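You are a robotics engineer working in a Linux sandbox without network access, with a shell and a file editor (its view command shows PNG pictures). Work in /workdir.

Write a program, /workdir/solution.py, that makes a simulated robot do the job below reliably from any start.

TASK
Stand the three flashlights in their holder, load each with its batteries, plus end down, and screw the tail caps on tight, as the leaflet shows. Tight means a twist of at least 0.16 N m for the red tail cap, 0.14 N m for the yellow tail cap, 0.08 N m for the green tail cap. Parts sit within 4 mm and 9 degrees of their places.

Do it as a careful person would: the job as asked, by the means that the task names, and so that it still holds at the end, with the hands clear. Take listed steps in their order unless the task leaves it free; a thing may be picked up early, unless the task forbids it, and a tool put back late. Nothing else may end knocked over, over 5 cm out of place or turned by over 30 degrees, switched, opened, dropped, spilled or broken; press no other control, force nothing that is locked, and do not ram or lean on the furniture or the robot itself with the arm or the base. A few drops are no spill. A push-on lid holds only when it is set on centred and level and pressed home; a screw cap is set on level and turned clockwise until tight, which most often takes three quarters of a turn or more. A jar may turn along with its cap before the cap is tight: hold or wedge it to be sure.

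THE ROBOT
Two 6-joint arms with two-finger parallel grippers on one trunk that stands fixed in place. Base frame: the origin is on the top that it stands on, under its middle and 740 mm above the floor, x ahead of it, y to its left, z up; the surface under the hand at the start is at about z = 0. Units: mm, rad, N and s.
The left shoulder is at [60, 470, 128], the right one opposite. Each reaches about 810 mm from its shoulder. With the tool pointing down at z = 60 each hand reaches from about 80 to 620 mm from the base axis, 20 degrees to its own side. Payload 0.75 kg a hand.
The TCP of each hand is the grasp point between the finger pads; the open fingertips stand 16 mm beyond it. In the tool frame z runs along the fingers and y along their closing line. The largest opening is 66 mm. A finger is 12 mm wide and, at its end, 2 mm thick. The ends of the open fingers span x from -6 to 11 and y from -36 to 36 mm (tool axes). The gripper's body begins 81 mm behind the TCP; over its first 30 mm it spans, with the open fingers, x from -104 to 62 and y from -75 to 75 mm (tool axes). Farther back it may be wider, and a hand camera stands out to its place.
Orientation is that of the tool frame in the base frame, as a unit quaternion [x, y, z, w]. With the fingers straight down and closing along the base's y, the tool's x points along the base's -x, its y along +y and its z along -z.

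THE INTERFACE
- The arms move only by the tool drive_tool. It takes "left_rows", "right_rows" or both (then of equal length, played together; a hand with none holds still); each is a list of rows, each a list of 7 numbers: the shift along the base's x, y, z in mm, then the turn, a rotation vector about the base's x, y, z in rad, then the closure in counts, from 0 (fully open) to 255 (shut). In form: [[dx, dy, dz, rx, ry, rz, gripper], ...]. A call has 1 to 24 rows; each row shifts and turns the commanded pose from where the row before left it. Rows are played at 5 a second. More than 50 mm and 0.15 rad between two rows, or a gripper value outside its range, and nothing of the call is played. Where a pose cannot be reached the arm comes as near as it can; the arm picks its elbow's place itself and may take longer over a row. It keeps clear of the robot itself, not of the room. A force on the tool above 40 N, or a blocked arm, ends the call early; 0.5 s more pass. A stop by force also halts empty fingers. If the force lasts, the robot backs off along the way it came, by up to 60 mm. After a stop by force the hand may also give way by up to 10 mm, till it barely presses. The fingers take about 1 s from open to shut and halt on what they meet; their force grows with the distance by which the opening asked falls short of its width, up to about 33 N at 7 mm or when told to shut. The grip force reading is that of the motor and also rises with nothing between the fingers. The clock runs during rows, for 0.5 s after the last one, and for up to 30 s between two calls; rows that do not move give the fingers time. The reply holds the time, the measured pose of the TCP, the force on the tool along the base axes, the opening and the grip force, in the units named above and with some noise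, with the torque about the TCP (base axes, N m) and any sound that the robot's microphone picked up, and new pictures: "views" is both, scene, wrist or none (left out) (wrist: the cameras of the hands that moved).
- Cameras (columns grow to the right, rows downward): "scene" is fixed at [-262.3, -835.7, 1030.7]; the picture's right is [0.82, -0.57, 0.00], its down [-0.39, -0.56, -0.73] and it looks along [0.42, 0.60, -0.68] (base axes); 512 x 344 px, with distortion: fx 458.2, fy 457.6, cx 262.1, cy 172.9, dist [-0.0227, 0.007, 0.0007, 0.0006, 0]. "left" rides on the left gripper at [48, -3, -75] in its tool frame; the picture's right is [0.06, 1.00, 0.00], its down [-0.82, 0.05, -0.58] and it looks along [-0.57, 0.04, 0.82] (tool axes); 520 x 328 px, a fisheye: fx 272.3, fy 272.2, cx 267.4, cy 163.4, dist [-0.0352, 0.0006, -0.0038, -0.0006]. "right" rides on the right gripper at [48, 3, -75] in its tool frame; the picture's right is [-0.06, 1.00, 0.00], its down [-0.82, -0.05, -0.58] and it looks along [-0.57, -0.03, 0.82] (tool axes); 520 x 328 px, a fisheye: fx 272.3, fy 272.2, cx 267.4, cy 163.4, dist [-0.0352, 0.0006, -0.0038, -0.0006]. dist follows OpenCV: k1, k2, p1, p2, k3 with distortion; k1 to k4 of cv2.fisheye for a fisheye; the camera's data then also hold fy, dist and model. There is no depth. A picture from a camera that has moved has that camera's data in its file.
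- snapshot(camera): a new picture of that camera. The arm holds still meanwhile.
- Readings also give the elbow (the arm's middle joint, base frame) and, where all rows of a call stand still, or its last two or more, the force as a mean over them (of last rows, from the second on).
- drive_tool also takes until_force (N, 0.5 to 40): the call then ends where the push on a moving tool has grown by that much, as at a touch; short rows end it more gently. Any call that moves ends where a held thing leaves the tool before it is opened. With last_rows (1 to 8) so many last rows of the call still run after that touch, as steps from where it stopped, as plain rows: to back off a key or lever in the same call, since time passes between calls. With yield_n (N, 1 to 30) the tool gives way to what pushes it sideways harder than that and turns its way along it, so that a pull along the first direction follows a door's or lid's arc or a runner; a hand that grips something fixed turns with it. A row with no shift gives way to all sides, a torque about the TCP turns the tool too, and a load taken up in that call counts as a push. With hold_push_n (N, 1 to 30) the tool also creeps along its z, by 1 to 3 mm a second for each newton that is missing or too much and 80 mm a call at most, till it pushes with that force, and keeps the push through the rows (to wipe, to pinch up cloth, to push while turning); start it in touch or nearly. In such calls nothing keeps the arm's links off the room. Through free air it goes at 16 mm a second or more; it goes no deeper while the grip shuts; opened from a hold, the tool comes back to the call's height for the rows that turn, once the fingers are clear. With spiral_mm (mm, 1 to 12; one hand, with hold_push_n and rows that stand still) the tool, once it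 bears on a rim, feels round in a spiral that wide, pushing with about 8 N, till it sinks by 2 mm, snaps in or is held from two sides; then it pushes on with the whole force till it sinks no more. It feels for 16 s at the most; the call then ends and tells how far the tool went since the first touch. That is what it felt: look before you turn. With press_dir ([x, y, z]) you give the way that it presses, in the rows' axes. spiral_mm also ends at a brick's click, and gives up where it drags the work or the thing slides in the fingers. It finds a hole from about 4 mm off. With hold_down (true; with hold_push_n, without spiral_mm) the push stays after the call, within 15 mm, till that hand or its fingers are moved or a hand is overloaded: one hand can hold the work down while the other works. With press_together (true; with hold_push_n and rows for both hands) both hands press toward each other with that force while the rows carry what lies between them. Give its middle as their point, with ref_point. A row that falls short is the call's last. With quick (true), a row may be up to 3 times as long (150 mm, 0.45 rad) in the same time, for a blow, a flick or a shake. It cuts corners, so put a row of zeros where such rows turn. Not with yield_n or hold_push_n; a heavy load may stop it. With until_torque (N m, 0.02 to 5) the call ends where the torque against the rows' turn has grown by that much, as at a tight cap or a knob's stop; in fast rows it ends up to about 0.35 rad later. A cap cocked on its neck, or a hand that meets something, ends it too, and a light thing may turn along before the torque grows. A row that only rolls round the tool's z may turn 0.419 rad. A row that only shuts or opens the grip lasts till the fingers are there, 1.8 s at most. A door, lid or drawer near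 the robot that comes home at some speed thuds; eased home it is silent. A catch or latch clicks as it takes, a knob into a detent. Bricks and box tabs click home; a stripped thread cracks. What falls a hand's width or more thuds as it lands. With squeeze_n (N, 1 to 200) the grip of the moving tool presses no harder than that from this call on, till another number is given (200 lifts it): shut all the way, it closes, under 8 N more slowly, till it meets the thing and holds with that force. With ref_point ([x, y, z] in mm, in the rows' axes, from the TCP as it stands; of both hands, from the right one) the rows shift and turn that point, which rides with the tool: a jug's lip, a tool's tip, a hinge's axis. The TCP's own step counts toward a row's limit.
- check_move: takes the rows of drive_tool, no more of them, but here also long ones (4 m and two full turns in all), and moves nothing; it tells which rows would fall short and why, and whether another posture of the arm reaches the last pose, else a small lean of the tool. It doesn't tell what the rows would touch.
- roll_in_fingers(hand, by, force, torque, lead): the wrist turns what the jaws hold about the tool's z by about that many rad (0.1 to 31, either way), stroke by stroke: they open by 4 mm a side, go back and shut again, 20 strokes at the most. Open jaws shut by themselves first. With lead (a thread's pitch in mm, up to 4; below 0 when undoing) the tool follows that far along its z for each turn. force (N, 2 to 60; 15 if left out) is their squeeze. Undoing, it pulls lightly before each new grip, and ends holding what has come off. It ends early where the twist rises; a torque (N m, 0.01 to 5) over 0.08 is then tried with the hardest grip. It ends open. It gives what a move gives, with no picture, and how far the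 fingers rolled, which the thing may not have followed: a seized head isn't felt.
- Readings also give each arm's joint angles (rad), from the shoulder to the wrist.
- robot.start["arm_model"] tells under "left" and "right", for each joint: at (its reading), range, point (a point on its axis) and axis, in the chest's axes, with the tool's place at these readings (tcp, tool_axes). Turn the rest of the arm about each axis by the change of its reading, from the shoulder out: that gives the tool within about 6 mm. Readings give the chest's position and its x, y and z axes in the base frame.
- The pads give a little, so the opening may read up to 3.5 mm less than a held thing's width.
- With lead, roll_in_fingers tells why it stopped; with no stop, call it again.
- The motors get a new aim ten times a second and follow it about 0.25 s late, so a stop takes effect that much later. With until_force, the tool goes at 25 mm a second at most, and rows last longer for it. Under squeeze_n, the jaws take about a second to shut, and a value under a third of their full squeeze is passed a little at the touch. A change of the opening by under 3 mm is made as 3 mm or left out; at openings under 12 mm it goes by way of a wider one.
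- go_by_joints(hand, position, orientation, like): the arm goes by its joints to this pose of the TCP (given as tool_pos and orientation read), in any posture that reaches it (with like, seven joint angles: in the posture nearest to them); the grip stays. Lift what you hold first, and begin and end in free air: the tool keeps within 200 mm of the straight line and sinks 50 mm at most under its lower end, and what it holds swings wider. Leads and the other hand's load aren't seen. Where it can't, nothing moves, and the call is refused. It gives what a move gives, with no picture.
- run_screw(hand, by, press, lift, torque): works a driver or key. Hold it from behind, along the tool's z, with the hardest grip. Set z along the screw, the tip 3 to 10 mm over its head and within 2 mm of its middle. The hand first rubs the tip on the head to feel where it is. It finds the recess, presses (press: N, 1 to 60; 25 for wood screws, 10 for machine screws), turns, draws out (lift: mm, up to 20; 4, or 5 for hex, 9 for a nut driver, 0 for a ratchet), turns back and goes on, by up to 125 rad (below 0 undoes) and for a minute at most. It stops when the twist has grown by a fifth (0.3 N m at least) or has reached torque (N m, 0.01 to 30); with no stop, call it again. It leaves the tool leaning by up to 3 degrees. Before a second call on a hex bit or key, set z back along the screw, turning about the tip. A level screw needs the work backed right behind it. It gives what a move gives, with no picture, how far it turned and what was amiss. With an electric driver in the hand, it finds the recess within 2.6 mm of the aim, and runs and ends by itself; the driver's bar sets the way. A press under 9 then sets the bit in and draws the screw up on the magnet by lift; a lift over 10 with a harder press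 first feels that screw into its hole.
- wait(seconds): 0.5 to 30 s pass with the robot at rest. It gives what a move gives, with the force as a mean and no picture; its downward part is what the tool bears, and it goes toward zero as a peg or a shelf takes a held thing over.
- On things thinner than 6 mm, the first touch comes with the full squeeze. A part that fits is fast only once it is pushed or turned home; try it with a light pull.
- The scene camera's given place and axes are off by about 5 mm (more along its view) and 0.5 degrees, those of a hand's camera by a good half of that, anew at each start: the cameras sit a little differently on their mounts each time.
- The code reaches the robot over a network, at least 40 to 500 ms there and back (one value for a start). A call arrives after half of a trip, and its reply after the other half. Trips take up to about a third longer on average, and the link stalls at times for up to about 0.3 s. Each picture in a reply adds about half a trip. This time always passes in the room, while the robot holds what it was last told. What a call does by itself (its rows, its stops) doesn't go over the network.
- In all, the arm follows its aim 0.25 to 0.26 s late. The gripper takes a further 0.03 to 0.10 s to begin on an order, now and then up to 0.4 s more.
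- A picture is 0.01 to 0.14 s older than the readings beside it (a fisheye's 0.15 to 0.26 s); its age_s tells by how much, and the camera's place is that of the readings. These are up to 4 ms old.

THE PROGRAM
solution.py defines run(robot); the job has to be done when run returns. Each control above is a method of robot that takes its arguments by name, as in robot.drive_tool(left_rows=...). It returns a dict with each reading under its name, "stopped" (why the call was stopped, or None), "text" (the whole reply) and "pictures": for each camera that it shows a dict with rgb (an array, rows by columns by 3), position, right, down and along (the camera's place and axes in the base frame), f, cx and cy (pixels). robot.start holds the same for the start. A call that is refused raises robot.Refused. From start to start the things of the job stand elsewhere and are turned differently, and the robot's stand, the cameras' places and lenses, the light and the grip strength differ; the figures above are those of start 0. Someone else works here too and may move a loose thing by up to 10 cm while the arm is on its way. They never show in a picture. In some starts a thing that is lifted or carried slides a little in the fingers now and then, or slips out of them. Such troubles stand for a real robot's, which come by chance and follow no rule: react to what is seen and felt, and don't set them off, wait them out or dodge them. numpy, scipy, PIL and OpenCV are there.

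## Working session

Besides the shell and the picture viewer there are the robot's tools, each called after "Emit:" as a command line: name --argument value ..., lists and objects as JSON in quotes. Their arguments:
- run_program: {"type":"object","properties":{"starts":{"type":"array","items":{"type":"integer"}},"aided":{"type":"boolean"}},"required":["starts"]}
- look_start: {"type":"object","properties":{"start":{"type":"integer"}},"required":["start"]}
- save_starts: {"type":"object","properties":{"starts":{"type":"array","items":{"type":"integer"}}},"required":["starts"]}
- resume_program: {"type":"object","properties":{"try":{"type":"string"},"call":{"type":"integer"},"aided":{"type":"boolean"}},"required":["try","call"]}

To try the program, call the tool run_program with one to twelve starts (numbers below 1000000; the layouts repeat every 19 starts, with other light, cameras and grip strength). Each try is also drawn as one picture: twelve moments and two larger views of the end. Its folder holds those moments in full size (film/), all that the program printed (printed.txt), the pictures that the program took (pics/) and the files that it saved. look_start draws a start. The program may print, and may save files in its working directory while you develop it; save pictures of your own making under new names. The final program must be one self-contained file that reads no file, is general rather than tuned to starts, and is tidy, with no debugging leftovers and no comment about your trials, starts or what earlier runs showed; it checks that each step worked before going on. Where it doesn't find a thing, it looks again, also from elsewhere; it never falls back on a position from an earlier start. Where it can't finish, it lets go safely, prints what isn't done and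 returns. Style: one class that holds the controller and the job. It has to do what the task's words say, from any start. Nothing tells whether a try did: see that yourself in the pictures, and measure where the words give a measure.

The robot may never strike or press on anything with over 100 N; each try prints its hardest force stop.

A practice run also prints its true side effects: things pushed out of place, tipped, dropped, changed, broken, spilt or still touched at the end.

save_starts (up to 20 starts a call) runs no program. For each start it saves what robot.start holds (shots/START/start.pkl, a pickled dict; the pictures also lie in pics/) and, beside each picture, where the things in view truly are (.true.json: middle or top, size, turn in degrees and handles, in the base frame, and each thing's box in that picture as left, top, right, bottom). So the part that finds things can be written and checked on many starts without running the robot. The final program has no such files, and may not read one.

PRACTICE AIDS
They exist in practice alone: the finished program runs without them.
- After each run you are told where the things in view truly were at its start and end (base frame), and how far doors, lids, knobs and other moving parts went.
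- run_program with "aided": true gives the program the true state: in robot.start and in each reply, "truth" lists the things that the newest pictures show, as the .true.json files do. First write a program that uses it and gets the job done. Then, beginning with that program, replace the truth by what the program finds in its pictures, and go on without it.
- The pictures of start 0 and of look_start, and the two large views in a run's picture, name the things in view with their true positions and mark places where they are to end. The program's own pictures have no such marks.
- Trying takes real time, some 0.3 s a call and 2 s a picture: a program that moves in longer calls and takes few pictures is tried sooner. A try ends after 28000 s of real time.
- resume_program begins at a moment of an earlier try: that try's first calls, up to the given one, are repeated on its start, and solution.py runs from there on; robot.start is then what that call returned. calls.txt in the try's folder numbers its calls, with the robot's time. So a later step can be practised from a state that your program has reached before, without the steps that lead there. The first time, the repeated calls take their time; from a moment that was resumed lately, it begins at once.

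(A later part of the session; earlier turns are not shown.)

```bash
cd /workdir; cat src/a_head.py src/b_geom.py src/c_arm.py
```

```text
"""Stands three flashlights in their holder, loads their cells and screws their tail caps on.

The hand cameras do the sensing. Outline models of the parts are fitted to the pictures, and one
Kalman filter keeps the poses of all parts together with the errors of the arms and camera mounts.
Lengths are in mm, angles in rad; a pose is a 4 x 4 matrix. Each loose part has its origin at the
end that goes in first, and its z axis points up once it is in place.
"""
from contextlib import suppress
from itertools import product

import cv2
import numpy as np
from scipy import ndimage
from scipy.sparse.csgraph import dijkstra
from scipy.spatial.transform import Rotation


class Bag:
    """A record of named values."""

    def __init__(self, **values):
        self.__dict__.update(values)


HANDS = ("left", "right")
UP = np.array([0.0, 0, 1])

RED, YELLOW, GREEN, BLUE, BLACK, SLATE, PALE, OTHER = range(8)
WOOD = np.array([155.0, 117, 84])
KITS = [
    Bag(name="red", colour=RED, socket=-85.5, flat=26, height=168, tube=22.2, thread=20.45, bore=17.7,
        cap=24.5, twist=0.16, cell="D", cells=2, cell_radius=16.4, cell_length=61, band=15.3),
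    Bag(name="yellow", colour=YELLOW, socket=5.0, flat=22, height=196, tube=18.5, thread=16.6, bore=13.75,
        cap=20.5, twist=0.14, cell="C", cells=3, cell_radius=12.8, cell_length=50, band=12.7),
    Bag(name="green", colour=GREEN, socket=88.5, flat=15, height=147, tube=12.6, thread=10.5, bore=7.95,
        cap=15.0, twist=0.08, cell="AA", cells=2, cell_radius=7.0, cell_length=50, band=12.3)]
PLATE_TOP, SOCKET_TOP, SOCKET_Y = 9.7, 28.0, 4.0
CAP_HEIGHT, CAP_ENTRY, THREAD_LENGTH, PITCH, CAP_TURNS = 24.0, 4.0, 10.0, 1.5, 3.0
REST_LIFT, RAIL_TOP = 5.2, 8.0

SHOULDER = {"left": np.array([60.0, 470, 128]), "right": np.array([60.0, -470, 128])}
UPPER_ARM, FOREARM, HAND, REACH = np.array([59.55, 0, 300]), 300.0, 199.7, 595.0
ARM_BASE, BASE_OVERHANG = np.array([95.0, 95, 84]), 145.0
TOOL_AXES = np.array([[0, 0, 1.0], [0, 1, 0], [-1, 0, 0]])
Q_LOW = np.array([-2.9, -1.72, 0.46, -2.93, 0.16, -2.95])
Q_HIGH = np.array([2.9, 1.16, 2.98, 2.93, 2.08, 2.95])
Q_SLACK, SAG = 0.09, np.array([0, -0.014, -0.008, 0, 0, 0])
Q_WEIGHT = np.array([450, 400, 300, 170, 200, 90.0])
DEAD_BAND = np.array([[1.2, 16, 4.5, 1.5, 2.5, 0.5], [1.2, 9, 2.5, 1.5, 2.5, 0.5], [1.2, 26, 7, 1.5, 2.5, 0.5]]) / 1000
OFFSET_DOUBT = np.array([20, 8, 10, 25, 35, 25]) / 1000
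DRIFT_DOUBT, DRIFT_WAY = np.array([1, 2.5, 3, 4, 5, 2]) / 1000, 200.0
MOUNT_DOUBT = np.array([3, 3, 3, 0.005, 0.005, 0.005])
MIRROR = {"left": np.ones(6), "right": np.array([-1, 1, 1, -1, 1, -1])}
PARKED = np.array([0.1, -0.45, 1.6, 0, 1.9, 0])
SURVEY = np.array([[-0.99, -0.07, 1.32, 0, 1.39, -2.4], [-0.27, -0.07, 1.32, 0, 2.0, -2.4],
                   [-0.23, -0.31, 1.51, 0, 1.83, -1.0], [-0.64, -0.07, 1.27, 0, 2.04, 0.6],
                   [-0.53, -0.19, 1.55, 0, 1.58, 1.8], [-0.24, 0.06, 1.19, 0, 1.79, 2.4],
                   [0.79, -0.66, 1.71, 0, 1.79, 2.4]])
EYE, SIGHT, PADS = np.array([48, 0, -75.0]), np.array([-0.29, 0, 0.957]), np.array([4, 0, 11.0])
FULL_OPENING = 66.0
TILTS_TO_STAND, TILTS_TO_LAY, TILTS_TO_FLIP = (0, 0.25, 0.5, 0.8, 1.0), (1.2, 1.55, 1.9), (2.2, 2.4)
TILTS_TO_FREE = (0.6, 0.8, 1.0, 2.1, 2.3, 2.5)
FIRST_TRIES = {"light": [(twist, 9) for twist in (0, 0.15, -0.3, 0.45, -0.6)], "cell": [(0, 9), (0, 11), (0, 13)], "cap": []}
FINGER = np.array([[-28.8, 7.7, -60], [-1.0, 0, 15.8], [9.1, 0.26, 16.5], [19.7, 27.0, -40]])
POLE = np.array([[*p, 26] for p in np.linspace([20, 0, 50], [-160, 0, 600], 20)] + [[10, 0, 45, 62]])
MAP_LOW, MAP_STEP, MAP_SHAPE = np.array([-200.0, -800, 0]), 10.0, (100, 160, 40)


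class Mishap(Exception):
    """A step did not work out; the text tells what was found."""


# ---------------------------------------------------------------- rigid motions

def frame(R=np.eye(3), p=(0, 0, 0)):
    T = np.eye(4)
    T[:3, :3], T[:3, 3] = R, p
    return T


def shift(x, y, z):
    return frame(p=(x, y, z))


def inverse(T):
    return frame(T[:3, :3].T, -T[:3, :3].T @ T[:3, 3])


def apply(T, points):
    return points @ T[:3, :3].T + T[:3, 3]


def nudge(d):
    """The rigid motion of a shift d[:3] and a rotation vector d[3:]."""
    return frame(cv2.Rodrigues(np.array(d[3:], float))[0], d[:3])


def rotation_vector(R):
    return Rotation.from_matrix(R).as_rotvec()


def adjoint(T):
    """Carries a small motion (shift, turn) from the frame T into its parent frame."""
    R = T[:3, :3]
    return np.block([[R, np.cross(T[:3, 3], R.T).T], [np.zeros((3, 3)), R]])


def turn(axis, angle):
    """Rotation matrices about x (0), y (1) or z (2), for one angle or many."""
    angle = np.asarray(angle, float)
    R = np.zeros(angle.shape + (3, 3))
    i, j = (axis + 1) % 3, (axis + 2) % 3
    R[..., axis, axis] = 1
    R[..., i, i] = R[..., j, j] = np.cos(angle)
    R[..., j, i], R[..., i, j] = np.sin(angle), -np.sin(angle)
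    return R


def spin(angle):
    return frame(turn(2, angle))


def circle(count):
    return np.arange(count) * 2 * np.pi / count


def unit(v):
    return v / (np.linalg.norm(v, axis=-1, keepdims=True) + 1e-12)


def ramp(x, low, high):
    return np.clip((x - low) / (high - low), 0, 1)


# ---------------------------------------------------------------- arms and free space

def chain(hand, q):
    """Elbow, wrist, tool point, and the axes of base, forearm and tool, for one or many postures."""
    q = np.asarray(q, float)
    base = turn(2, q[..., 0])
    elbow = SHOULDER[hand] + base @ turn(1, q[..., 1]) @ UPPER_ARM
    forearm = base @ turn(1, q[..., 1] + q[..., 2] - np.pi / 2) @ turn(0, q[..., 3])
    wrist = elbow + FOREARM * forearm[..., 0]
    tool = forearm @ turn(1, q[..., 4]) @ turn(0, q[..., 5]) @ TOOL_AXES
    return Bag(elbow=elbow, wrist=wrist, tcp=wrist + HAND * tool[..., 2], base=base, forearm=forearm, tool=tool)


def forward(hand, q):
    links = chain(hand, q)
    return frame(links.tool, links.tcp)


def backward(hand, T, slack=0.0):
    """The elbow-up posture that puts the tool at T, or None."""
    w = T[:3, 3] - HAND * T[:3, 2] - SHOULDER[hand]
    out, far, upper = np.hypot(w[0], w[1]), np.linalg.norm(w), np.linalg.norm(UPPER_ARM)
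    if not 60 < far < upper + FOREARM:
        return None
    lean = np.arctan2(out, w[2]) - np.arccos((upper**2 + far**2 - FOREARM**2) / (2 * upper * far))
    pitch = np.arctan2(upper * np.cos(lean) - w[2], out - upper * np.sin(lean))
    swing, lift = np.arctan2(w[1], w[0]), lean - np.arctan2(UPPER_ARM[0], UPPER_ARM[2])
    M = (turn(2, swing) @ turn(1, pitch)).T @ T[:3, :3] @ TOOL_AXES.T
    q = np.array([swing, lift, pitch - lift + np.pi / 2, np.arctan2(M[1, 0], -M[2, 0]),
                  np.arccos(np.clip(M[0, 0], -1, 1)), np.arctan2(M[0, 1], M[0, 2])])
    return q if np.all(q > Q_LOW - slack) and np.all(q < Q_HIGH + slack) else None


def joint_motions(hand, q):
    """The small motion (shift, turn) in the base frame that each joint gives the tool, as columns."""
    links = chain(hand, q)
    axes = np.array([UP, links.base[:, 1], links.base[:, 1], links.forearm[:, 0], links.forearm[:, 1], links.tool[:, 2]])
    points = np.array([SHOULDER[hand], SHOULDER[hand], links.elbow, links.wrist, links.wrist, links.wrist])
    return np.vstack([np.cross(points, axes).T, axes.T])


def aim(heading, tilt=0.0, roll=0.0):
    """Tool axes with the fingers leaning by tilt toward heading; at roll 0 the camera is behind them."""
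    return turn(2, heading) @ turn(1, np.pi / 2 - tilt) @ turn(0, roll) @ TOOL_AXES


def viewpoint(point, distance, heading, tilt, roll=0.0):
    """The tool pose whose camera sees a point at this distance, just beyond the fingertips."""
    R = aim(heading, tilt, roll)
    return frame(R, point - R @ (EYE + distance * SIGHT))


def in_view(tool, point):
    """Whether the camera of a hand at this pose has a point in its picture."""
    x, y, z = apply(inverse(tool), point) - EYE
    return -1.8 * z < x < -0.05 * z and abs(y) < z


def hand_balls(opening):
    """Balls (x, y, z, radius) in the tool frame that cover the gripper."""
    finger = [(0, 14, 2), (8, 14, 2), (-2, 4, 4.5), (8, 4, 4.5), (-5, -12, 8), (10, -12, 8), (-11, -30, 11),
              (2, -30, 11), (16, -30, 11), (-19, -52, 14), (2, -52, 14), (24, -52, 14), (-14, -72, 13), (19, -72, 13)]
    balls = [(x, side * (opening / 2 + 0.85 * r), z, r) for x, z, r in finger for side in (-1, 1)]
    balls += [(x, y, -95, 17) for x in (-14, 14) for y in (-60, -30, 0, 30, 60)]
    return np.array(balls + [(45, -14, -96, 19), (45, 14, -96, 19), (46, 0, -77, 12), (-80, 0, -104, 31),
                             (-45, 0, -120, 24), (0, 0, -130, 38), (0, 0, -165, 35), (0, 0, -200, 37)], float)


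def load_balls(thing, pose):
    """Balls that cover a part which has this pose in the tool frame."""
    r, length = thing.radius, thing.length
    balls = [(0, 0, z, min(r, length / 2)) for z in np.linspace(min(r, length / 2), max(length - r, length / 2), 6)]
    balls += [((r - 5) * np.cos(a), (r - 5) * np.sin(a), z, 5) for a in circle(6) for z in (5, length - 5)]
    balls = np.array(balls)
    return np.column_stack([apply(pose, balls[:, :3]), balls[:, 3]])


def arm_balls(hand, q, on_tool):
    """Middles (postures, balls, 3) and radii of the balls of a hand and its arm."""
    links = chain(hand, np.atleast_2d(q))
    t = np.linspace(0, 1, 8, endpoint=False)[:, None]
    fore = links.elbow[:, None] + t * (links.wrist - links.elbow)[:, None]
    upper = links.elbow[:, None] + t[1:5] * (SHOULDER[hand] - links.elbow)[:, None]
    tool = links.tcp[:, None] + on_tool[:, :3] @ links.tool.transpose(0, 2, 1)
    return np.concatenate([tool, fore, upper], 1), np.concatenate([on_tool[:, 3], [36] * 8, [48] * 4])


def map_points():
    """The middles of the map's squares, on the table."""
    return MAP_LOW + MAP_STEP * np.moveaxis(np.indices((*MAP_SHAPE[:2], 1)), 0, -1)[:, :, 0]


def distance_field(heights):
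    """The signed distance from whatever stands on the map's squares with these heights."""
    for shoulder in SHOULDER.values():
        heights = heights * (np.linalg.norm((map_points() - shoulder)[..., :2], axis=-1) > 130)
    full = np.arange(MAP_SHAPE[2]) * MAP_STEP < heights[..., None]
    return MAP_STEP * (ndimage.distance_transform_edt(~full) - ndimage.distance_transform_edt(full) + full - 0.5)


def gaps(P, world):
    """The distance of points from the nearest thing of the world."""
    cell = np.moveaxis((P - MAP_LOW) / MAP_STEP, -1, 0)
    gap = ndimage.map_coordinates(world.field, cell, order=1, mode="nearest")
    gap = np.minimum(gap + np.maximum(cell[2] - MAP_SHAPE[2] + 1, 0) * MAP_STEP, P[..., 2] - world.floor)
    for T, half in world.blocks:
        local = np.abs(apply(inverse(T), P))
        d = (local if len(half) == 3 else np.stack([np.hypot(local[..., 0], local[..., 1]), local[..., 2]], -1)) - half
        gap = np.minimum(gap, np.linalg.norm(np.maximum(d, 0), axis=-1) + np.minimum(d.max(-1), 0))
    B = world.balls[:, :3]
    squares = (P**2).sum(-1)[..., None] - 2 * P @ B.T + (B**2).sum(1)
    return np.minimum(gap, (np.sqrt(np.maximum(squares, 0)) - world.balls[:, 3]).min(-1))


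def clearance(hand, q, on_tool, world):
    """For each posture and each ball of the arm, its gap to the world and to the arm's own column."""
    P, radius = arm_balls(hand, q, on_tool)
    gap, count = gaps(P, world), len(on_tool)
    column = np.clip(P[:, :count], SHOULDER[hand] * [1, 1, 0], SHOULDER[hand] + 60 * UP)
    gap[:, :count] = np.minimum(gap[:, :count], np.linalg.norm(P[:, :count] - column, axis=-1) - 68)
    return gap - radius


def find_path(hand, start, goal, on_tool, world, rng, upright=None):
    """Postures from start to goal that keep clear of the world, or None.

    Where upright is given, that direction of the tool frame keeps pointing about upward.
    """
    ends = np.array([start, goal])
    end_gap = clearance(hand, ends, on_tool, world)
    lifts = np.array([[0, -a, -b, 0, a + b, 0] for a in (0.1, 0.2, 0.35, 0.55, 0.8) for b in a * np.array([-0.6, 0, 0.6])])

    def fine(q, margin):
        away = np.linalg.norm((q[:, None] - ends) * Q_WEIGHT, axis=2)
        needed = np.minimum(margin, (end_gap - 1.5 + 0.15 * away[..., None]).min(1))
        good = (clearance(hand, q, on_tool, world) >= needed).all(1)
        return good if upright is None else good & (chain(hand, q).tool[:, 2] @ upright > 0.8)

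    def free(a, b, margin):
        return fine(np.linspace(a, b, 2 + int(np.linalg.norm((b - a) * Q_WEIGHT) / 14)), margin).all()

    for margin, count, spread in ((36, 160, 0.8), (26, 260, 1.0), (17, 400, 1.3), (10, 500, 1.3)):
        if free(start, goal, margin):
            return ends
        t = np.clip(rng.uniform(-0.25, 1.25, (3 * count, 1)), 0, 1)
        noise = rng.normal(size=(3 * count, 6)) * [0.25, 0.3, 0.3, 0.1, 0.15, 0.4] - [0, 0.2, 0, 0, 0, 0]
        noise *= spread * rng.uniform(0.1, 1.3, (3 * count, 1))
        noise[:, 4] -= (noise[:, 1] + noise[:, 2]) * rng.uniform(0.3 if upright is None else 0.8, 1, 3 * count)
        nodes = np.clip(np.vstack([*(ends[:, None] + lifts), start + t * (goal - start) + noise]), Q_LOW, Q_HIGH)
        nodes = np.vstack([ends, nodes[fine(nodes, margin)][:count]])
        cost = np.linalg.norm((nodes[:, None] - nodes) * Q_WEIGHT, axis=2)
        cost, checked = cost + cost**2 / 1500 + 30, set()
        for _ in range(250):
            before = dijkstra(cost, indices=0, return_predecessors=True)[1]
            route = [1]
            while route[-1] > 0:
                route.append(before[route[-1]])
            if route[-1] < 0:
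                break
            for a, b in zip(route, route[1:]):
                if (a, b) not in checked and not free(nodes[a], nodes[b], margin):
                    cost[a, b] = cost[b, a] = 0
                    cost[[a, b]] *= 1.15
                    cost[:, [a, b]] *= 1.15
                    break
                checked.add((a, b))
            else:
                path, rest = [start], list(nodes[route[-2::-1]])
                while rest:
                    k = next(k for k in range(len(rest) - 1, -1, -1) if k == 0 or free(path[-1], rest[k], margin))
                    path, rest = path + [rest[k]], rest[k + 1:]
    return None


def easing(steps):
    """Shares of a way, one for each row, that cover it in rows of 1 / steps at most and end gently."""
    n = np.arange(int(np.ceil(steps)) + 3)
    speed = np.minimum(np.minimum((n + 1) / 2, 1), 0.12 * 2.2**np.minimum(n[::-1], 4))
    return np.cumsum(speed) / speed.sum()


def pace(hand, corners, step):
    """Postures along a path, one for each row, at most step mm apart and slower at its corners."""
    rows = []
    for a, b in zip(corners, corners[1:]):
        fine = np.linspace(a, b, 60)
        links = chain(hand, fine)
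        turned = np.linalg.norm(np.diff(links.tool, axis=0), axis=(1, 2)) / np.sqrt(2)
        moved = np.maximum(np.linalg.norm(np.diff(links.tcp, axis=0), axis=1), np.abs(b - a).max() / 59 * 200)
        way = np.concatenate([[0], np.cumsum(np.maximum(moved / step, turned / (step * 0.003)) + 1e-9)])
        t = np.interp(easing(way[-1]) * way[-1], way, np.linspace(0, 1, 60))
        rows += list(a + t[:, None] * (b - a))
    return rows


def grasp_pose(thing, tilt, roll=0.0):
    """The tool's pose in a thing's frame, the fingers leaning by tilt from the way that it goes in."""
    R = aim(0, tilt, roll)
    if thing.kind == "light":
        height, pad = thing.length - 32 if tilt < 0.7 else max(thing.length / 2, 78), 6.0 if tilt > 0.7 else 10.0
    elif thing.kind == "cap":
        height, pad = 13.0, 10.0
    else:
        above_rails = REST_LIFT + thing.radius - RAIL_TOP - 1.4
        height, pad = 0.22 * thing.length + 17, max(9, 16 - (above_rails - 5 * abs(np.cos(tilt))) / max(np.sin(tilt), 0.8))
    if is_endwise(R):
        height = thing.length / 2
    return frame(R, UP * height - R @ [0 if thing.kind == "cap" and tilt == 0 else 4, 0, pad])


def is_endwise(grasp):
    """Whether the fingers close on a thing's two ends rather than on its round side."""
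    return abs(grasp[2, 1]) > 0.7


def grip_width(thing, grasp=np.eye(4)):
    return thing.length if is_endwise(grasp) else 2 * (thing.kit.tube if thing.kind == "light" else thing.radius)


def open_width(thing, grasp=np.eye(4)):
    return min(grip_width(thing, grasp) + (17 if thing.kind == "cell" else 24), FULL_OPENING)


def backed_off(thing, T, distance):
    """The tool's pose at a distance from its grasp T: back along the fingers from a flashlight, else straight above."""
    return T @ shift(0, 0, -distance) if thing.kind == "light" else shift(0, 0, distance) @ T


def rate(hand, ways, on_tool, world):
    """For each way (a few tool poses), how awkward it is for the arm; infinite if impossible."""
    costs, body, heights = np.full(len(ways), np.inf), on_tool[on_tool[:, 2] < -50], np.array(ways)[..., 2, :]
    above_table = (heights[..., :3] @ body[:, :3].T + heights[..., 3:] > body[:, 3]).all((1, 2))
    postures = [[backward(hand, T) for T in way] if fine else [None] for way, fine in zip(ways, above_table)]
    reached = [n for n, some in enumerate(postures) if all(q is not None for q in some)]
    if reached:
        q = np.array([postures[n] for n in reached])
        gap = clearance(hand, q.reshape(-1, 6), on_tool, Bag(**{**vars(world), "floor": -12.0})).reshape(len(q), -1)
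        crowded = np.sort(ramp(gap, 35, 0)**3, axis=1)[:, -6:].sum(1)
        limits = (ramp(np.minimum(q - Q_LOW, Q_HIGH - q) / [0.3, 0.2, 0.25, 0.5, 0.5, 0.5], 1, 0)**2).sum(2).max(1)
        twisted = np.ptp(q, axis=1).max(1)**2 + 0.05 * q[:, 0, 5]**2 + 0.1 * q[:, 0, 3]**2
        costs[reached] = np.where(gap.min(1) > 2.5, crowded + 2 * limits + twisted, np.inf)
    return costs
```

```bash
cd /workdir; cat src/d_vis.py
```

```text
# ---------------------------------------------------------------- pictures

def project(lens, P):
    """Pixels of points in the frame of a fisheye camera."""
    r, k = np.hypot(P[..., 0], P[..., 1]) + 1e-9, lens.dist
    t = np.minimum(np.arctan2(r, P[..., 2]), 1.4)
    s = t * (1 + t**2 * (k[0] + t**2 * (k[1] + t**2 * (k[2] + t**2 * k[3])))) / r
    return P[..., :2] * s[..., None] * lens.f + lens.c


def unproject(lens, uv):
    """Unit rays of pixels."""
    xy, k = (uv - lens.c) / lens.f, lens.dist
    t = d = np.linalg.norm(xy, axis=-1) + 1e-9
    for _ in range(6):
        t = np.minimum(d / (1 + t**2 * (k[0] + t**2 * (k[1] + t**2 * (k[2] + t**2 * k[3])))), 1.5)
    return np.concatenate([xy * (np.sin(t) / d)[..., None], np.cos(t)[..., None]], -1)


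def colour_gains(pictures):
    """The gain for each colour channel that gives the table, the commonest warm colour in these pictures, its usual look."""
    pixels = np.vstack([cv2.blur(p["rgb"], (5, 5))[5:110:3, 110:410:3].reshape(-1, 3) for p in pictures]) + 1.0
    hue = np.log(pixels / pixels[:, [1]])
    table = (hue[:, 0] - hue[:, 2] > 0.25) & (pixels[:, 0] > 60)
    for _ in range(5):
        if table.mean() < 0.1:
            return np.ones(3)
        table = (np.linalg.norm(hue - np.median(hue[table], axis=0), axis=1) < 0.12) & (pixels[:, 0] > 60)
    return WOOD / np.median(pixels[table], axis=0)


def read_picture(picture, gains=1.0):
    """A picture with its lens, its given pose and a likeness map for each material and for the table."""
    rgb = picture["rgb"] * gains
    rgb = np.where(picture["rgb"] >= 250, rgb.max(2, keepdims=True), rgb)
    rgb = cv2.GaussianBlur(rgb.astype(np.float32), (0, 0), 0.6)
    r, g, b = np.moveaxis((rgb + 5) / (rgb + 5).sum(2, keepdims=True), 2, 0)
    value, tint = rgb.max(2), np.hypot(r - 0.34, b - 0.325)
    like = np.stack([
        ramp(g, 0.305, 0.265) * ramp(r, 0.39, 0.46),
        ramp(b, 0.185, 0.135) * ramp(g, 0.27, 0.31) * ramp(r - g, -0.03, 0.02),
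        ramp(g - r, 0.0, 0.06) * ramp(g - b, 0.03, 0.08),
        ramp(b - r, 0.06, 0.15) * ramp(b - g, 0.03, 0.08),
        np.maximum(ramp(value, 85, 50) * ramp(tint, 0.16, 0.09), ramp(value, 50, 30)),
        ramp(value, 170, 130) * ramp(tint, 0.085, 0.05),
        ramp(value, 60, 110) * ramp(tint, 0.10, 0.06)], 0).astype(np.float32)
    wood = ramp(r - b, 0.09, 0.13) * ramp(r - g, 0.03, 0.06) * ramp(g, 0.28, 0.30) * ramp(b, 0.13, 0.16)
    lens = Bag(f=np.array([picture["f"], picture["fy"]]), c=np.array([picture["cx"], picture["cy"]]),
               dist=np.array(picture["dist"], float))
    axes = np.column_stack([picture["right"], picture["down"], picture["along"]])
    pose = frame(Rotation.from_matrix(axes).as_matrix(), picture["position"])
    return Bag(picture=picture, rgb=rgb, like=like, wood=wood.astype(np.float32), lens=lens, pose=pose)


def clear_of_fingers(view, mount, opening):
    """The pixels that show the room: 1 there, 0 on the fingers and outside the lens's circle."""
    rows, columns = view.wood.shape
    hidden = np.ones((rows, columns), np.uint8)
    cv2.circle(hidden, tuple(int(c) for c in view.lens.c), int(0.96 * view.lens.f[0]), 0, -1)
    hidden[[0, -1]] = hidden[:, [0, -1]] = 1
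    a, b, c, d = FINGER + [0, opening / 2, 0]
    corners = [a + [0, 90, -40], a + [0, 0, -40], a, b, c, c + 0.8 * (d - c), d + [4, 0, 0], d + [4, 90, 0]]
    line = np.vstack([np.linspace(p, q, 8) for p, q in zip(corners, corners[1:] + corners[:1])])
    for side in (-1, 1):
        cv2.fillPoly(hidden, [project(view.lens, apply(inverse(mount), line * [1, side, 1])).astype(np.int32)], 1)
    return 1 - cv2.dilate(hidden, np.ones((5, 5), np.uint8)).astype(np.float32)


def bare_table(view):
    """The pixels well inside a stretch of smooth wood."""
    grey = np.log(cv2.GaussianBlur(view.rgb.sum(2), (0, 0), 0.8) + 30)
    smooth = np.hypot(*np.gradient(grey)) < 0.06
    return cv2.erode(((view.wood > 0.4) * smooth * view.clear).astype(np.float32), np.ones((9, 9)))


def sample(image, uv):
    flat = uv.reshape(-1, 2).astype(np.float32)
    pad = 256 - len(flat) % 256
    grid = np.concatenate([flat, np.zeros((pad, 2), np.float32)]).reshape(-1, 256, 2)
    out = cv2.remap(image, grid, None, cv2.INTER_LINEAR, borderMode=cv2.BORDER_CONSTANT)
    return out.reshape(-1, *image.shape[2:])[:len(flat)].reshape(uv.shape[:-1] + image.shape[2:])


# ---------------------------------------------------------------- models of the parts

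def walls(low, high):
    """Outward planes (normal, offset) between two rings of corners."""
    n = unit(np.cross(np.roll(low, -1, 0) - low, high - low))
    return np.column_stack([n, (n * low).sum(1)])


def solid(material, sides, z0, z1, size0, size1=None, centre=(0, 0), bore=None, trust=1.0):
    """An upright prism or cone (sides 0: round); a size is the distance from its middle to a side."""
    centre, size1 = np.array(centre, float), size0 if size1 is None else size1

    def ring(size, z):
        count = sides or 40
        a = circle(count) + np.pi / count
        xy = centre + np.array(size) / np.cos(np.pi / count) * np.column_stack([np.cos(a), np.sin(a)])
        return np.column_stack([xy, np.full(count, z)])

    def lines(a, b, count):
        t = (np.arange(count)[:, None, None] + 0.5) / count
        return (a + t * (b - a)).reshape(-1, 3), np.tile(b - a, (count, 1))

    rings = [ring(size0, z0), ring(size1, z1)] + ([ring(bore[0], z0), ring(bore[1], z1)] if bore else [])
    edges = [lines(r, np.roll(r, -1, 0), {0: 1, 4: 20, 6: 7}[sides]) for r in rings]
    if sides == 6:
        edges.append(lines(rings[0], rings[1], 4))
    return Bag(material=material, sides=sides, z=(z0, z1), size=(size0, size1), centre=centre, trust=trust,
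               given=(material, sides, bore, trust),
               planes=np.vstack([walls(rings[0], rings[1]), [0, 0, -1, -z0], [0, 0, 1, z1]]),
               bore=walls(rings[2], rings[3]) if bore else None,
               points=np.vstack([e[0] for e in edges]), tangents=np.vstack([e[1] for e in edges]))


def make_things():
    """The holder, and for each kit its flashlight, cells and cap."""
    def thing(name, kind, kit, colour, radius, length, anchor, parts):
        area = 900 if kind == "holder" else radius * length * (1.0 if kind == "light" else 1.5)
        blocks = [((0, 0, length / 2), (radius, length / 2))] if kind != "holder" else [
            ((0, 0, PLATE_TOP / 2), (130, 50, PLATE_TOP / 2)),
            *(((k.socket, SOCKET_Y, SOCKET_TOP / 2), (1.16 * k.flat + 6, SOCKET_TOP / 2)) for k in KITS)]
        return Bag(name=name, kind=kind, kit=kit, colour=colour, radius=radius, length=length, parts=parts, area=area, blocks=blocks,
                   anchor=np.array(anchor, float), parent=None, pose=None, last_pose=None, ghost=None, sought=0,
                   fallen=False, turned=0.0, done=False)

    parts = [solid(SLATE, 4, 2.3, PLATE_TOP, (130, 50))]
    for k in KITS:
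        bore, at = k.flat + 0.85, (k.socket, SOCKET_Y)
        parts += [solid(k.colour, 6, PLATE_TOP, SOCKET_TOP - 1.7, bore + 4, centre=at, bore=(bore, bore)),
                  solid(k.colour, 6, SOCKET_TOP - 1.7, SOCKET_TOP, bore + 4, centre=at, bore=(bore, bore + 1.5))]
    things = [thing("holder", "holder", None, YELLOW, 140, SOCKET_TOP, (KITS[1].socket, SOCKET_Y, 22), parts)]
    for k in KITS:
        neck, lip = k.height - THREAD_LENGTH, k.height - 1.4
        things.append(thing(f"{k.name} flashlight", "light", k, k.colour, k.flat * 1.1, k.height, (0, 0, k.height * 0.55), [
            solid(BLACK, 6, 0, 21.5, k.flat), solid(k.colour, 0, 21.5, 41, k.flat - 0.6, k.tube),
            solid(k.colour, 0, 41, neck, k.tube), solid(PALE, 0, neck, lip, k.thread),
            solid(PALE, 0, lip, k.height, k.thread, k.thread - 0.8, bore=(k.bore, k.bore + 1.3)),
            solid(BLACK, 0, lip - 1, lip + 0.02, k.bore)]))
        things.append(thing(f"{k.name} tail cap", "cap", k, k.colour, k.cap, CAP_HEIGHT, (0, 0, CAP_HEIGHT / 2), [
            solid(k.colour, 0, 0, CAP_HEIGHT - 2, k.cap), solid(k.colour, 0, CAP_HEIGHT - 2, CAP_HEIGHT, k.cap, k.cap - 1.4)]))
        r, end = k.cell_radius, k.cell_length
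        for n in range(k.cells):
            things.append(thing(f"{k.cell} cell {n + 1}", "cell", k, BLUE, r, end, (0, 0, (k.band + end) / 2), [
                solid(PALE, 0, 2.3, k.band, r), solid(BLUE, 0, k.band, k.band + 4, r),
                solid(BLUE, 0, k.band + 4, end - 5, r, trust=0.2), solid(BLUE, 0, end - 5, end - 0.1, r),
                solid(PALE, 0, end - 0.1, end, r - 0.8)]))
    for index, one in enumerate(things):
        one.slot = slice(36 + 6 * index, 42 + 6 * index)
    return things


def assembly(holder, contents, kit):
    """The holder with these flashlights and caps in their places, as one body that is known by a kit's colour."""
    whole = Bag(**{**vars(holder), "colour": kit.colour, "anchor": np.array([kit.socket, SOCKET_Y, 22]), "area": 41 * kit.flat})
    for thing in contents:
        at = np.array([thing.kit.socket, SOCKET_Y, thing.pose[2, 3]])
        whole.parts = whole.parts + [solid(*p.given[:2], p.z[0] + at[2], p.z[1] + at[2], *p.size, at[:2], *p.given[2:]) for p in thing.parts]
        whole.length = max(whole.length, at[2] + thing.length)
        if thing.kit is kit and thing.kind == "light":
            whole.anchor, whole.area = at + UP * thing.length / 2, thing.area
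    return whole


def middle(thing, pose):
    return apply(pose, UP * thing.length / 2)


def stances(thing, fallen):
    """The poses in which a thing may rest on the table; after a fall there are more of them."""
    if thing.kind == "holder":
        return [spin(a) for a in circle(60)]
    standing = [spin(a) for a in circle(24)[:4 if thing.kind == "light" else 1]]
    height = thing.kit.flat if thing.kind == "light" else thing.radius
    slope = np.arctan((thing.kit.flat - thing.kit.tube) / thing.length) if thing.kind == "light" else 0
    lying = [spin(a) @ frame(turn(1, np.pi / 2 + slope), UP * (height + (0 if fallen else REST_LIFT))) for a in circle(48 if thing.kind == "light" else 24)]
    if not fallen:
        return lying if thing.kind == "cell" else standing
    return standing + lying + [frame(turn(0, np.pi), UP * thing.length)]


# ---------------------------------------------------------------- fitting models to pictures

def span(planes, eye, rays):
    """Where rays from eye enter and leave a convex body."""
    slope = rays @ planes[:, :3].T
    t = (planes[:, 3] - planes[:, :3] @ eye) / np.where(np.abs(slope) < 1e-9, 1e-9, slope)
    return np.where(slope < 0, t, -1e9).max(1), np.where(slope >= 0, t, 1e9).min(1)


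def cast(bodies, rays):
    """Depth, material and body number along camera rays; a body is a thing and its pose in the camera."""
    depth, material, owner = np.full(len(rays), 1e9), np.full(len(rays), OTHER), np.full(len(rays), -1)
    for number, (thing, T) in enumerate(bodies):
        centre = middle(thing, T)
        near = np.flatnonzero(centre @ centre - (rays @ centre)**2 < thing.radius**2 + thing.length**2 / 4 + 60)
        eye, local = inverse(T)[:3, 3], rays[near] @ T[:3, :3]
        for part in thing.parts if len(near) else []:
            enter, leave = span(part.planes, eye, local)
            if part.bore is not None:
                a, b = span(part.bore, eye, local)
                enter = np.where((a <= enter) & (enter < b), b, enter)
            hit = (enter < leave) & (enter > 0) & (enter < depth[near])
            depth[near[hit]], material[near[hit]], owner[near[hit]] = enter[hit], part.material, number
    return depth, material, owner


def edge_points(parts, eye):
    """Points, tangents and trust of all edges of a body, and of its round parts' outlines seen from eye."""
    edges = [(p.points, p.tangents, np.ones(len(p.points))) for p in parts]
    for p in parts:
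        length = p.z[1] - p.z[0]
        if p.sides == 0 and length > 3:
            d, slope = eye[:2] - p.centre, (p.size[1] - p.size[0]) / length
            half = np.arccos(np.clip((p.size[0] + slope * (eye[2] - p.z[0])) / np.hypot(*d), -1, 1))
            count = 4 if length < 9 else 10 if length < 32 else 26
            t = (np.arange(count)[:, None] + 0.5) / count
            for a in np.arctan2(d[1], d[0]) + np.array([half, -half]):
                low, high = (np.array([*(p.centre + s * np.array([np.cos(a), np.sin(a)])), z]) for s, z in zip(p.size, p.z))
                edges.append((low + t * (high - low), np.tile(high - low, (count, 1)), np.full(count, p.trust)))
    return [np.concatenate(column) for column in zip(*edges)]


def image_normals(lens, T, points, tangents):
    uv = project(lens, apply(T, points))
    return uv, unit(project(lens, apply(T, points + 0.01 * tangents)) - uv)[:, ::-1] * [1, -1]


def contour(view, thing, T, others=()):
    """The visible edges of a thing that part two materials, with normals from the inner to the outer."""
    points, tangents, trust = edge_points(thing.parts, inverse(T)[:3, 3])
    uv, normal = image_normals(view.lens, T, points, tangents)
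    inside = sample(view.clear, uv) > 0.99
    points, trust, uv, normal = points[inside], trust[inside], uv[inside], normal[inside]
    far = np.linalg.norm(apply(T, points), axis=1)
    rays = unproject(view.lens, uv + np.array([-2.0, -0.5, 0.5, 2.0])[:, None, None] * normal).reshape(-1, 3)
    depth, material, owner = (a.reshape(4, -1) for a in cast([(thing, T), *others], rays))
    swap = np.where((owner[1] == 0) & (owner[2] == 0), material[1] > material[2], owner[2] == 0)
    inner, outer = np.where(swap, material[2], material[1]), np.where(swap, material[1], material[2])
    good = ((inner != outer) & (material[0] == material[1]) & (material[2] == material[3])
            & (depth[1:3].min(0) > far - 4 - far / 25) & (owner[1:3] == 0).any(0)
            & ((owner[1:3] <= 0) | (depth[1:3] > far - 1)).all(0)
            & ~((np.minimum(inner, outer) == BLACK) & (np.maximum(inner, outer) == SLATE)))
    return Bag(points=points[good], uv=uv[good], normal=np.where(swap[:, None], -normal, normal)[good],
               inner=inner[good], outer=outer[good], trust=trust[good], near=ramp(far[good], 260, 150), share=inside.mean())


def likeness(view, materials, uv):
    """How well the picture at uv (first axis: one row for each material given) shows those materials."""
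    out = np.zeros(uv.shape[:-1], np.float32)
    for m in np.unique(materials):
        if m != OTHER:
            out[materials == m] = sample(view.like[m], uv[materials == m])
    return out


def match(view, edge, shifts):
    """How well a contour lies on the picture at each of these shifts, from 0 to 1."""
    some = slice(None, None, max(1, len(edge.uv) // 90))
    uv, n, inner = edge.uv[some, None] + shifts, edge.normal[some, None], edge.inner[some]
    weight = np.where(inner <= BLUE, 1.0, 0.4)
    return weight @ (likeness(view, inner, uv - 2 * n) - likeness(view, inner, uv + 2 * n)) / weight.sum()


def shift_grid(reach):
    axis = np.arange(-(reach // 2), reach // 2 + 1) * 2.0
    return np.stack(np.meshgrid(axis, axis), -1).reshape(-1, 2)


def find_edges(view, edge, reach):
    """For each contour point, the offset along its normal to the edge in the picture, and its quality.

    From near by, shiny outlines mirror the room, so there an edge counts even without the right colours.
    """
    s = np.arange(-reach - 3, reach + 3.1, 0.5)
    uv = edge.uv[:, None] + s[:, None] * edge.normal[:, None]
    along = edge.normal[:, None, ::-1] * [1, -1]
    rgb = (sample(view.rgb, uv) + sample(view.rgb, uv + along) + sample(view.rgb, uv - along)) / 3
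    inner, outer = likeness(view, edge.inner, uv), likeness(view, edge.outer, uv)
    mid, clear = np.arange(5, len(s) - 5), sample(view.clear, uv) > 0.99
    near, pale = edge.near[:, None], edge.inner[:, None] == PALE
    deep = likeness(view, edge.inner, uv[:, mid] - 5 * edge.normal[:, None])
    fits = np.maximum(inner[:, mid - 4], near * deep) * (1 - 0.85 * inner[:, mid + 4])
    fits *= np.where(edge.outer[:, None] == OTHER, 1, 0.4 + 0.6 * outer[:, mid + 4])
    fits = np.maximum(fits, near * np.where(pale, 0.5, 0.4 * (1 - inner[:, mid + 4]))) * clear[:, mid - 4] * clear[:, mid + 4]
    slope = np.zeros(uv.shape[:2])
    slope[:, 1:-1] = np.linalg.norm(rgb[:, 2:] - rgb[:, :-2], axis=2)
    peak = (slope[:, mid] >= slope[:, mid - 1]) & (slope[:, mid] > slope[:, mid + 1])
    quality = peak * fits * ramp(slope[:, mid], 2, 14)
    best = np.argmax(quality * (slope[:, mid] + 1e-6)**0.3 * (1 - 0.4 * (s[mid] / (reach + 0.5))**2), 1)
    rows, k = np.arange(len(best)), mid[best]
    a, b, c = slope[rows, k - 1], slope[rows, k], slope[rows, k + 1]
    return s[k] + np.clip(0.25 * (a - c) / np.minimum(a - 2 * b + c, -1e-6), -0.5, 0.5), quality[rows, best]


def pixel_motions(lens, T, points):
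    """How the pixels of a body's points move with a small motion of the body: (points, 2, 6)."""
    P = apply(T, points)
    by_shift = np.stack([(project(lens, P + 0.01 * axis) - project(lens, P)) / 0.01 for axis in T[:3, :3].T], -1)
    return np.concatenate([by_shift, np.cross(points[:, None], by_shift)], -1)


def fit(view, outline, T, spread):
    """Fits a body to a picture, from its expected pose T in the camera and that pose's covariance.

    outline gives the body's contour at a pose. The result holds the small motion to the pose found,
    what the picture alone tells of it (info, pull) and the share of the contour that it bears out.
    """
    edge, d = outline(T), np.zeros(6)
    if len(edge.uv) < 20:
        return None
    J = pixel_motions(view.lens, T, edge.points)
    whole = J.mean(0)
    doubt = whole @ spread @ whole.T + np.eye(2)
    if np.trace(doubt) > 6:
        shifts = shift_grid(min(3.2 * np.sqrt(np.linalg.eigvalsh(doubt)[1]), 50))
        score = match(view, edge, shifts) - 0.015 * ((shifts @ np.linalg.inv(doubt)) * shifts).sum(1)
        d = spread @ whole.T @ np.linalg.solve(doubt, shifts[np.argmax(score)])
    warp = np.sqrt(np.einsum("nij,jk,nik->n", J - whole, spread, J - whole).max())
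    prior = np.linalg.inv(spread)
    warp += 0.7 * np.sqrt(np.trace(doubt)) * edge.near.mean()
    for reach in (12, 9, 6, 4, 3, 2)[0 if warp > 5 else 1 if warp > 3 else 2 if warp > 1.5 else 3:]:
        now = T @ nudge(d)
        edge = outline(now)
        if len(edge.uv) < 20:
            return None
        offset, quality = find_edges(view, edge, reach)
        J = np.einsum("ni,nij->nj", edge.normal, pixel_motions(view.lens, now, edge.points))
        target, left = J @ d + offset, offset
        for scale in reach / np.array([1.5, 2.5, 3, 3, 3]):
            weight = edge.trust * quality * (quality > 0.1) / (1 + (left / scale)**2)**2 * min(1, 50 / len(offset)) / 0.4**2
            info, pull = J.T @ (weight[:, None] * J), J.T @ (weight * target)
            d = np.linalg.solve(info + prior, pull)
            left = target - J @ d
    counts = edge.trust * np.where(edge.inner == PALE, 0.3, 1)
    borne = (quality > 0.15) & (np.abs(left) < 1.0)
    return Bag(motion=d, pose=T @ nudge(d), info=info, pull=pull, edge=edge, borne=borne,
               support=counts @ borne / counts.sum(), count=(borne & (edge.inner != PALE)).sum(), surprise=d @ prior @ d)


def finger_contour(view, T):
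    """The edges of the fully open fingers, for the tool's pose T in the camera."""
    a, b, c, d = FINGER + [0, FULL_OPENING / 2, 0]
    points, tangents = [], []
    for p, q, t in ((a, b, np.linspace(0.1, 0.97, 24)), (b, c, np.linspace(0.2, 0.8, 8)), (c, d, np.linspace(0.04, 0.7, 16))):
        for side in (-1, 1):
            points.append((p + t[:, None] * (q - p)) * [1, side, 1])
            tangents.append(np.tile((q - p) * [side, 1, side], (len(t), 1)))
    points = np.vstack(points)
    uv, normal = image_normals(view.lens, T, points, np.vstack(tangents))
    return Bag(points=points, uv=uv, normal=normal, inner=np.full(len(uv), BLACK),
               outer=np.full(len(uv), OTHER), trust=np.ones(len(uv)), near=np.zeros(len(uv)))


def spread_on_table(thing, pose, place, heading, height=0.4, lean=0.004):
    """The covariance, in its own frame, of the pose of a thing that rests on something level."""
    to_body = adjoint(inverse(pose) @ shift(*middle(thing, pose)[:2], pose[2, 3]))
    return to_body @ np.diag(np.array([place, place, height, lean, lean, heading])**2) @ to_body.T


def picture_doubt(thing, T, point):
    """The covariance of the errors that stay in a fit around this point of a thing, however sharp the picture."""
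    ray = point - inverse(T)[:3, 3]
    far, doubt = np.linalg.norm(ray), np.eye(6) * 0.005**2
    doubt[:3, :3] = np.eye(3) * (0.1 + far / 1200)**2 + np.outer(ray, ray) * ((0.15 + far / 1100) / thing.radius)**2
    doubt = adjoint(shift(*point)) @ doubt @ adjoint(shift(*point)).T
    doubt[5, 5] += (thing.kind == "light") * (far / 250 / thing.radius)**2
    return doubt


def colour_share(view, thing, T, others, least=0.0):
    """The mean likeness of the pixels that a thing's coloured faces should fill; None if too small a part shows."""
    uv = project(view.lens, apply(T, np.vstack([p.points for p in thing.parts])))
    uv = np.stack(np.meshgrid(*np.linspace(uv.min(0), uv.max(0), 26).T), -1).reshape(-1, 2)
    rays = unproject(view.lens, uv)
    material = cast([(thing, T)], rays)[1]
    mine = (material <= BLUE) & (cast([(thing, T), *others], rays)[2] == 0) & (sample(view.clear, uv) > 0.99)
    return likeness(view, material[mine], uv[mine]).mean() if mine.sum() > max(25, least * (material <= BLUE).sum()) else None


def plus_sign(view, cell, T, up):
    """How much whiter a picture is on a cell's plus band than beyond its other end: a log of the ratio."""
    facing = unit((unit(inverse(T)[:3, 3]) + 0.6 * up) * [1, 1, 0]) * cell.radius
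    z = np.linspace(2.5, 9, 6)
    uv = project(view.lens, apply(T, facing + UP * np.array([cell.kit.band - z, cell.length + z])[..., None]))
    if sample(view.clear, uv).min() < 0.99:
        return 0.0
    plus, minus = sample(view.rgb, uv).min(-1).mean(1) + 1
    return np.log(plus / minus)


def end_pixels(view, T, height, radius):
    """Points (x, y, 1) all over a unit disc, and their pixels on a disc across a thing's axis."""
    grid = shift_grid(20) / 20
    disc = np.column_stack([grid, np.ones(len(grid))])[np.hypot(*grid.T) <= 1]
    return disc, project(view.lens, apply(T, disc * [radius, radius, height]))


def is_reversed(cap, view, T):
    """Whether a cap shows the camera its other end than expected: the closed end is plain, the open one holds a spring."""
    top = inverse(T)[2, 3] > CAP_HEIGHT / 2
    disc, uv = end_pixels(view, T, top * CAP_HEIGHT, 0.72 * cap.radius)
    shade = np.log(sample(view.rgb, uv) + 30)
    return ((shade - disc @ np.linalg.lstsq(disc, shade, rcond=None)[0]).std() > 0.09) == top


def is_full(light, view, T):
    """Whether the grey end of a cell fills a flashlight's mouth, which is dark otherwise."""
    return np.median(sample(view.rgb, end_pixels(view, T, light.length - 1, 0.5 * light.kit.bore)[1]).min(1)) > 45


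def detect(view, camera, thing, others, fallen):
    """Poses (score, pose in the base frame) where a picture shows such a thing; others are known bodies."""
    mask = (view.like[thing.colour] > 0.5) & (view.clear > 0.99)
    pixels = np.argwhere(mask)[:, ::-1].astype(float)
    _, material, _ = cast(others, unproject(view.lens, pixels))
    mask[mask] = material != thing.colour
    mask = cv2.morphologyEx(mask.astype(np.uint8), cv2.MORPH_CLOSE, np.ones((3, 3), np.uint8))
    count, labels, stats, centres = cv2.connectedComponentsWithStats(mask)
    found, poses, into = [], stances(thing, fallen), inverse(camera)

    def under(pixel, pose):
        """The pose moved over the table so that the thing's anchor is seen at that pixel."""
        ray, anchor = camera[:3, :3] @ unproject(view.lens, pixel), apply(pose, thing.anchor)
        return shift(*(camera[:3, 3] + ray * (anchor[2] - camera[2, 3]) / min(ray[2], -0.05) - anchor)) @ pose

    def polarity(stance, T):
        lying_cell = thing.kind == "cell" and abs(stance[2, 2]) < 0.5
        return ramp(plus_sign(view, thing, T, stance[2, :3]), -0.1, 0.2) if lying_cell else 1

    for blob in range(1, count):
        anchor = apply(under(centres[blob], poses[0]), thing.anchor)
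        scale = view.lens.f[0] / np.linalg.norm(anchor - camera[:3, 3])
        if not 0.25 < stats[blob, 4] / (thing.area * scale**2) < 5 or stats[blob, 4] < 25 or scale < 0.38:
            continue
        shifts, tries = shift_grid(min(4 + 0.3 * stats[blob, 2:4].max(), 30)), []
        for pose in poses:
            edge = contour(view, thing, into @ under(centres[blob], pose))
            if len(edge.uv) >= 20:
                score = match(view, edge, shifts)
                pose = under(centres[blob] + shifts[np.argmax(score)], pose)
                tries.append((score.max() * polarity(pose, into @ pose), pose))
        rays = unproject(view.lens, np.argwhere(labels == blob)[:, ::-1].astype(float))
        for score, pose in sorted(tries, key=lambda t: -t[0])[:3]:
            result = score > 0.2 and fit(view, lambda T: contour(view, thing, T, others), into @ pose,
                                         spread_on_table(thing, pose, 2 / scale, 0.15, 3, 0.02))
            if result and result.edge.share > 0.7:
                share = colour_share(view, thing, result.pose, others) or 0
                covered = (cast([(thing, result.pose)], rays)[1] == thing.colour).mean()
                score = result.support * ramp(share, 0.2, 0.7) * ramp(covered, 0.75, 0.96) * polarity(pose, result.pose)
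                if score > 0.35:
                    found.append((score + 0.05 * min(scale, 1), camera @ result.pose))
    return found
```

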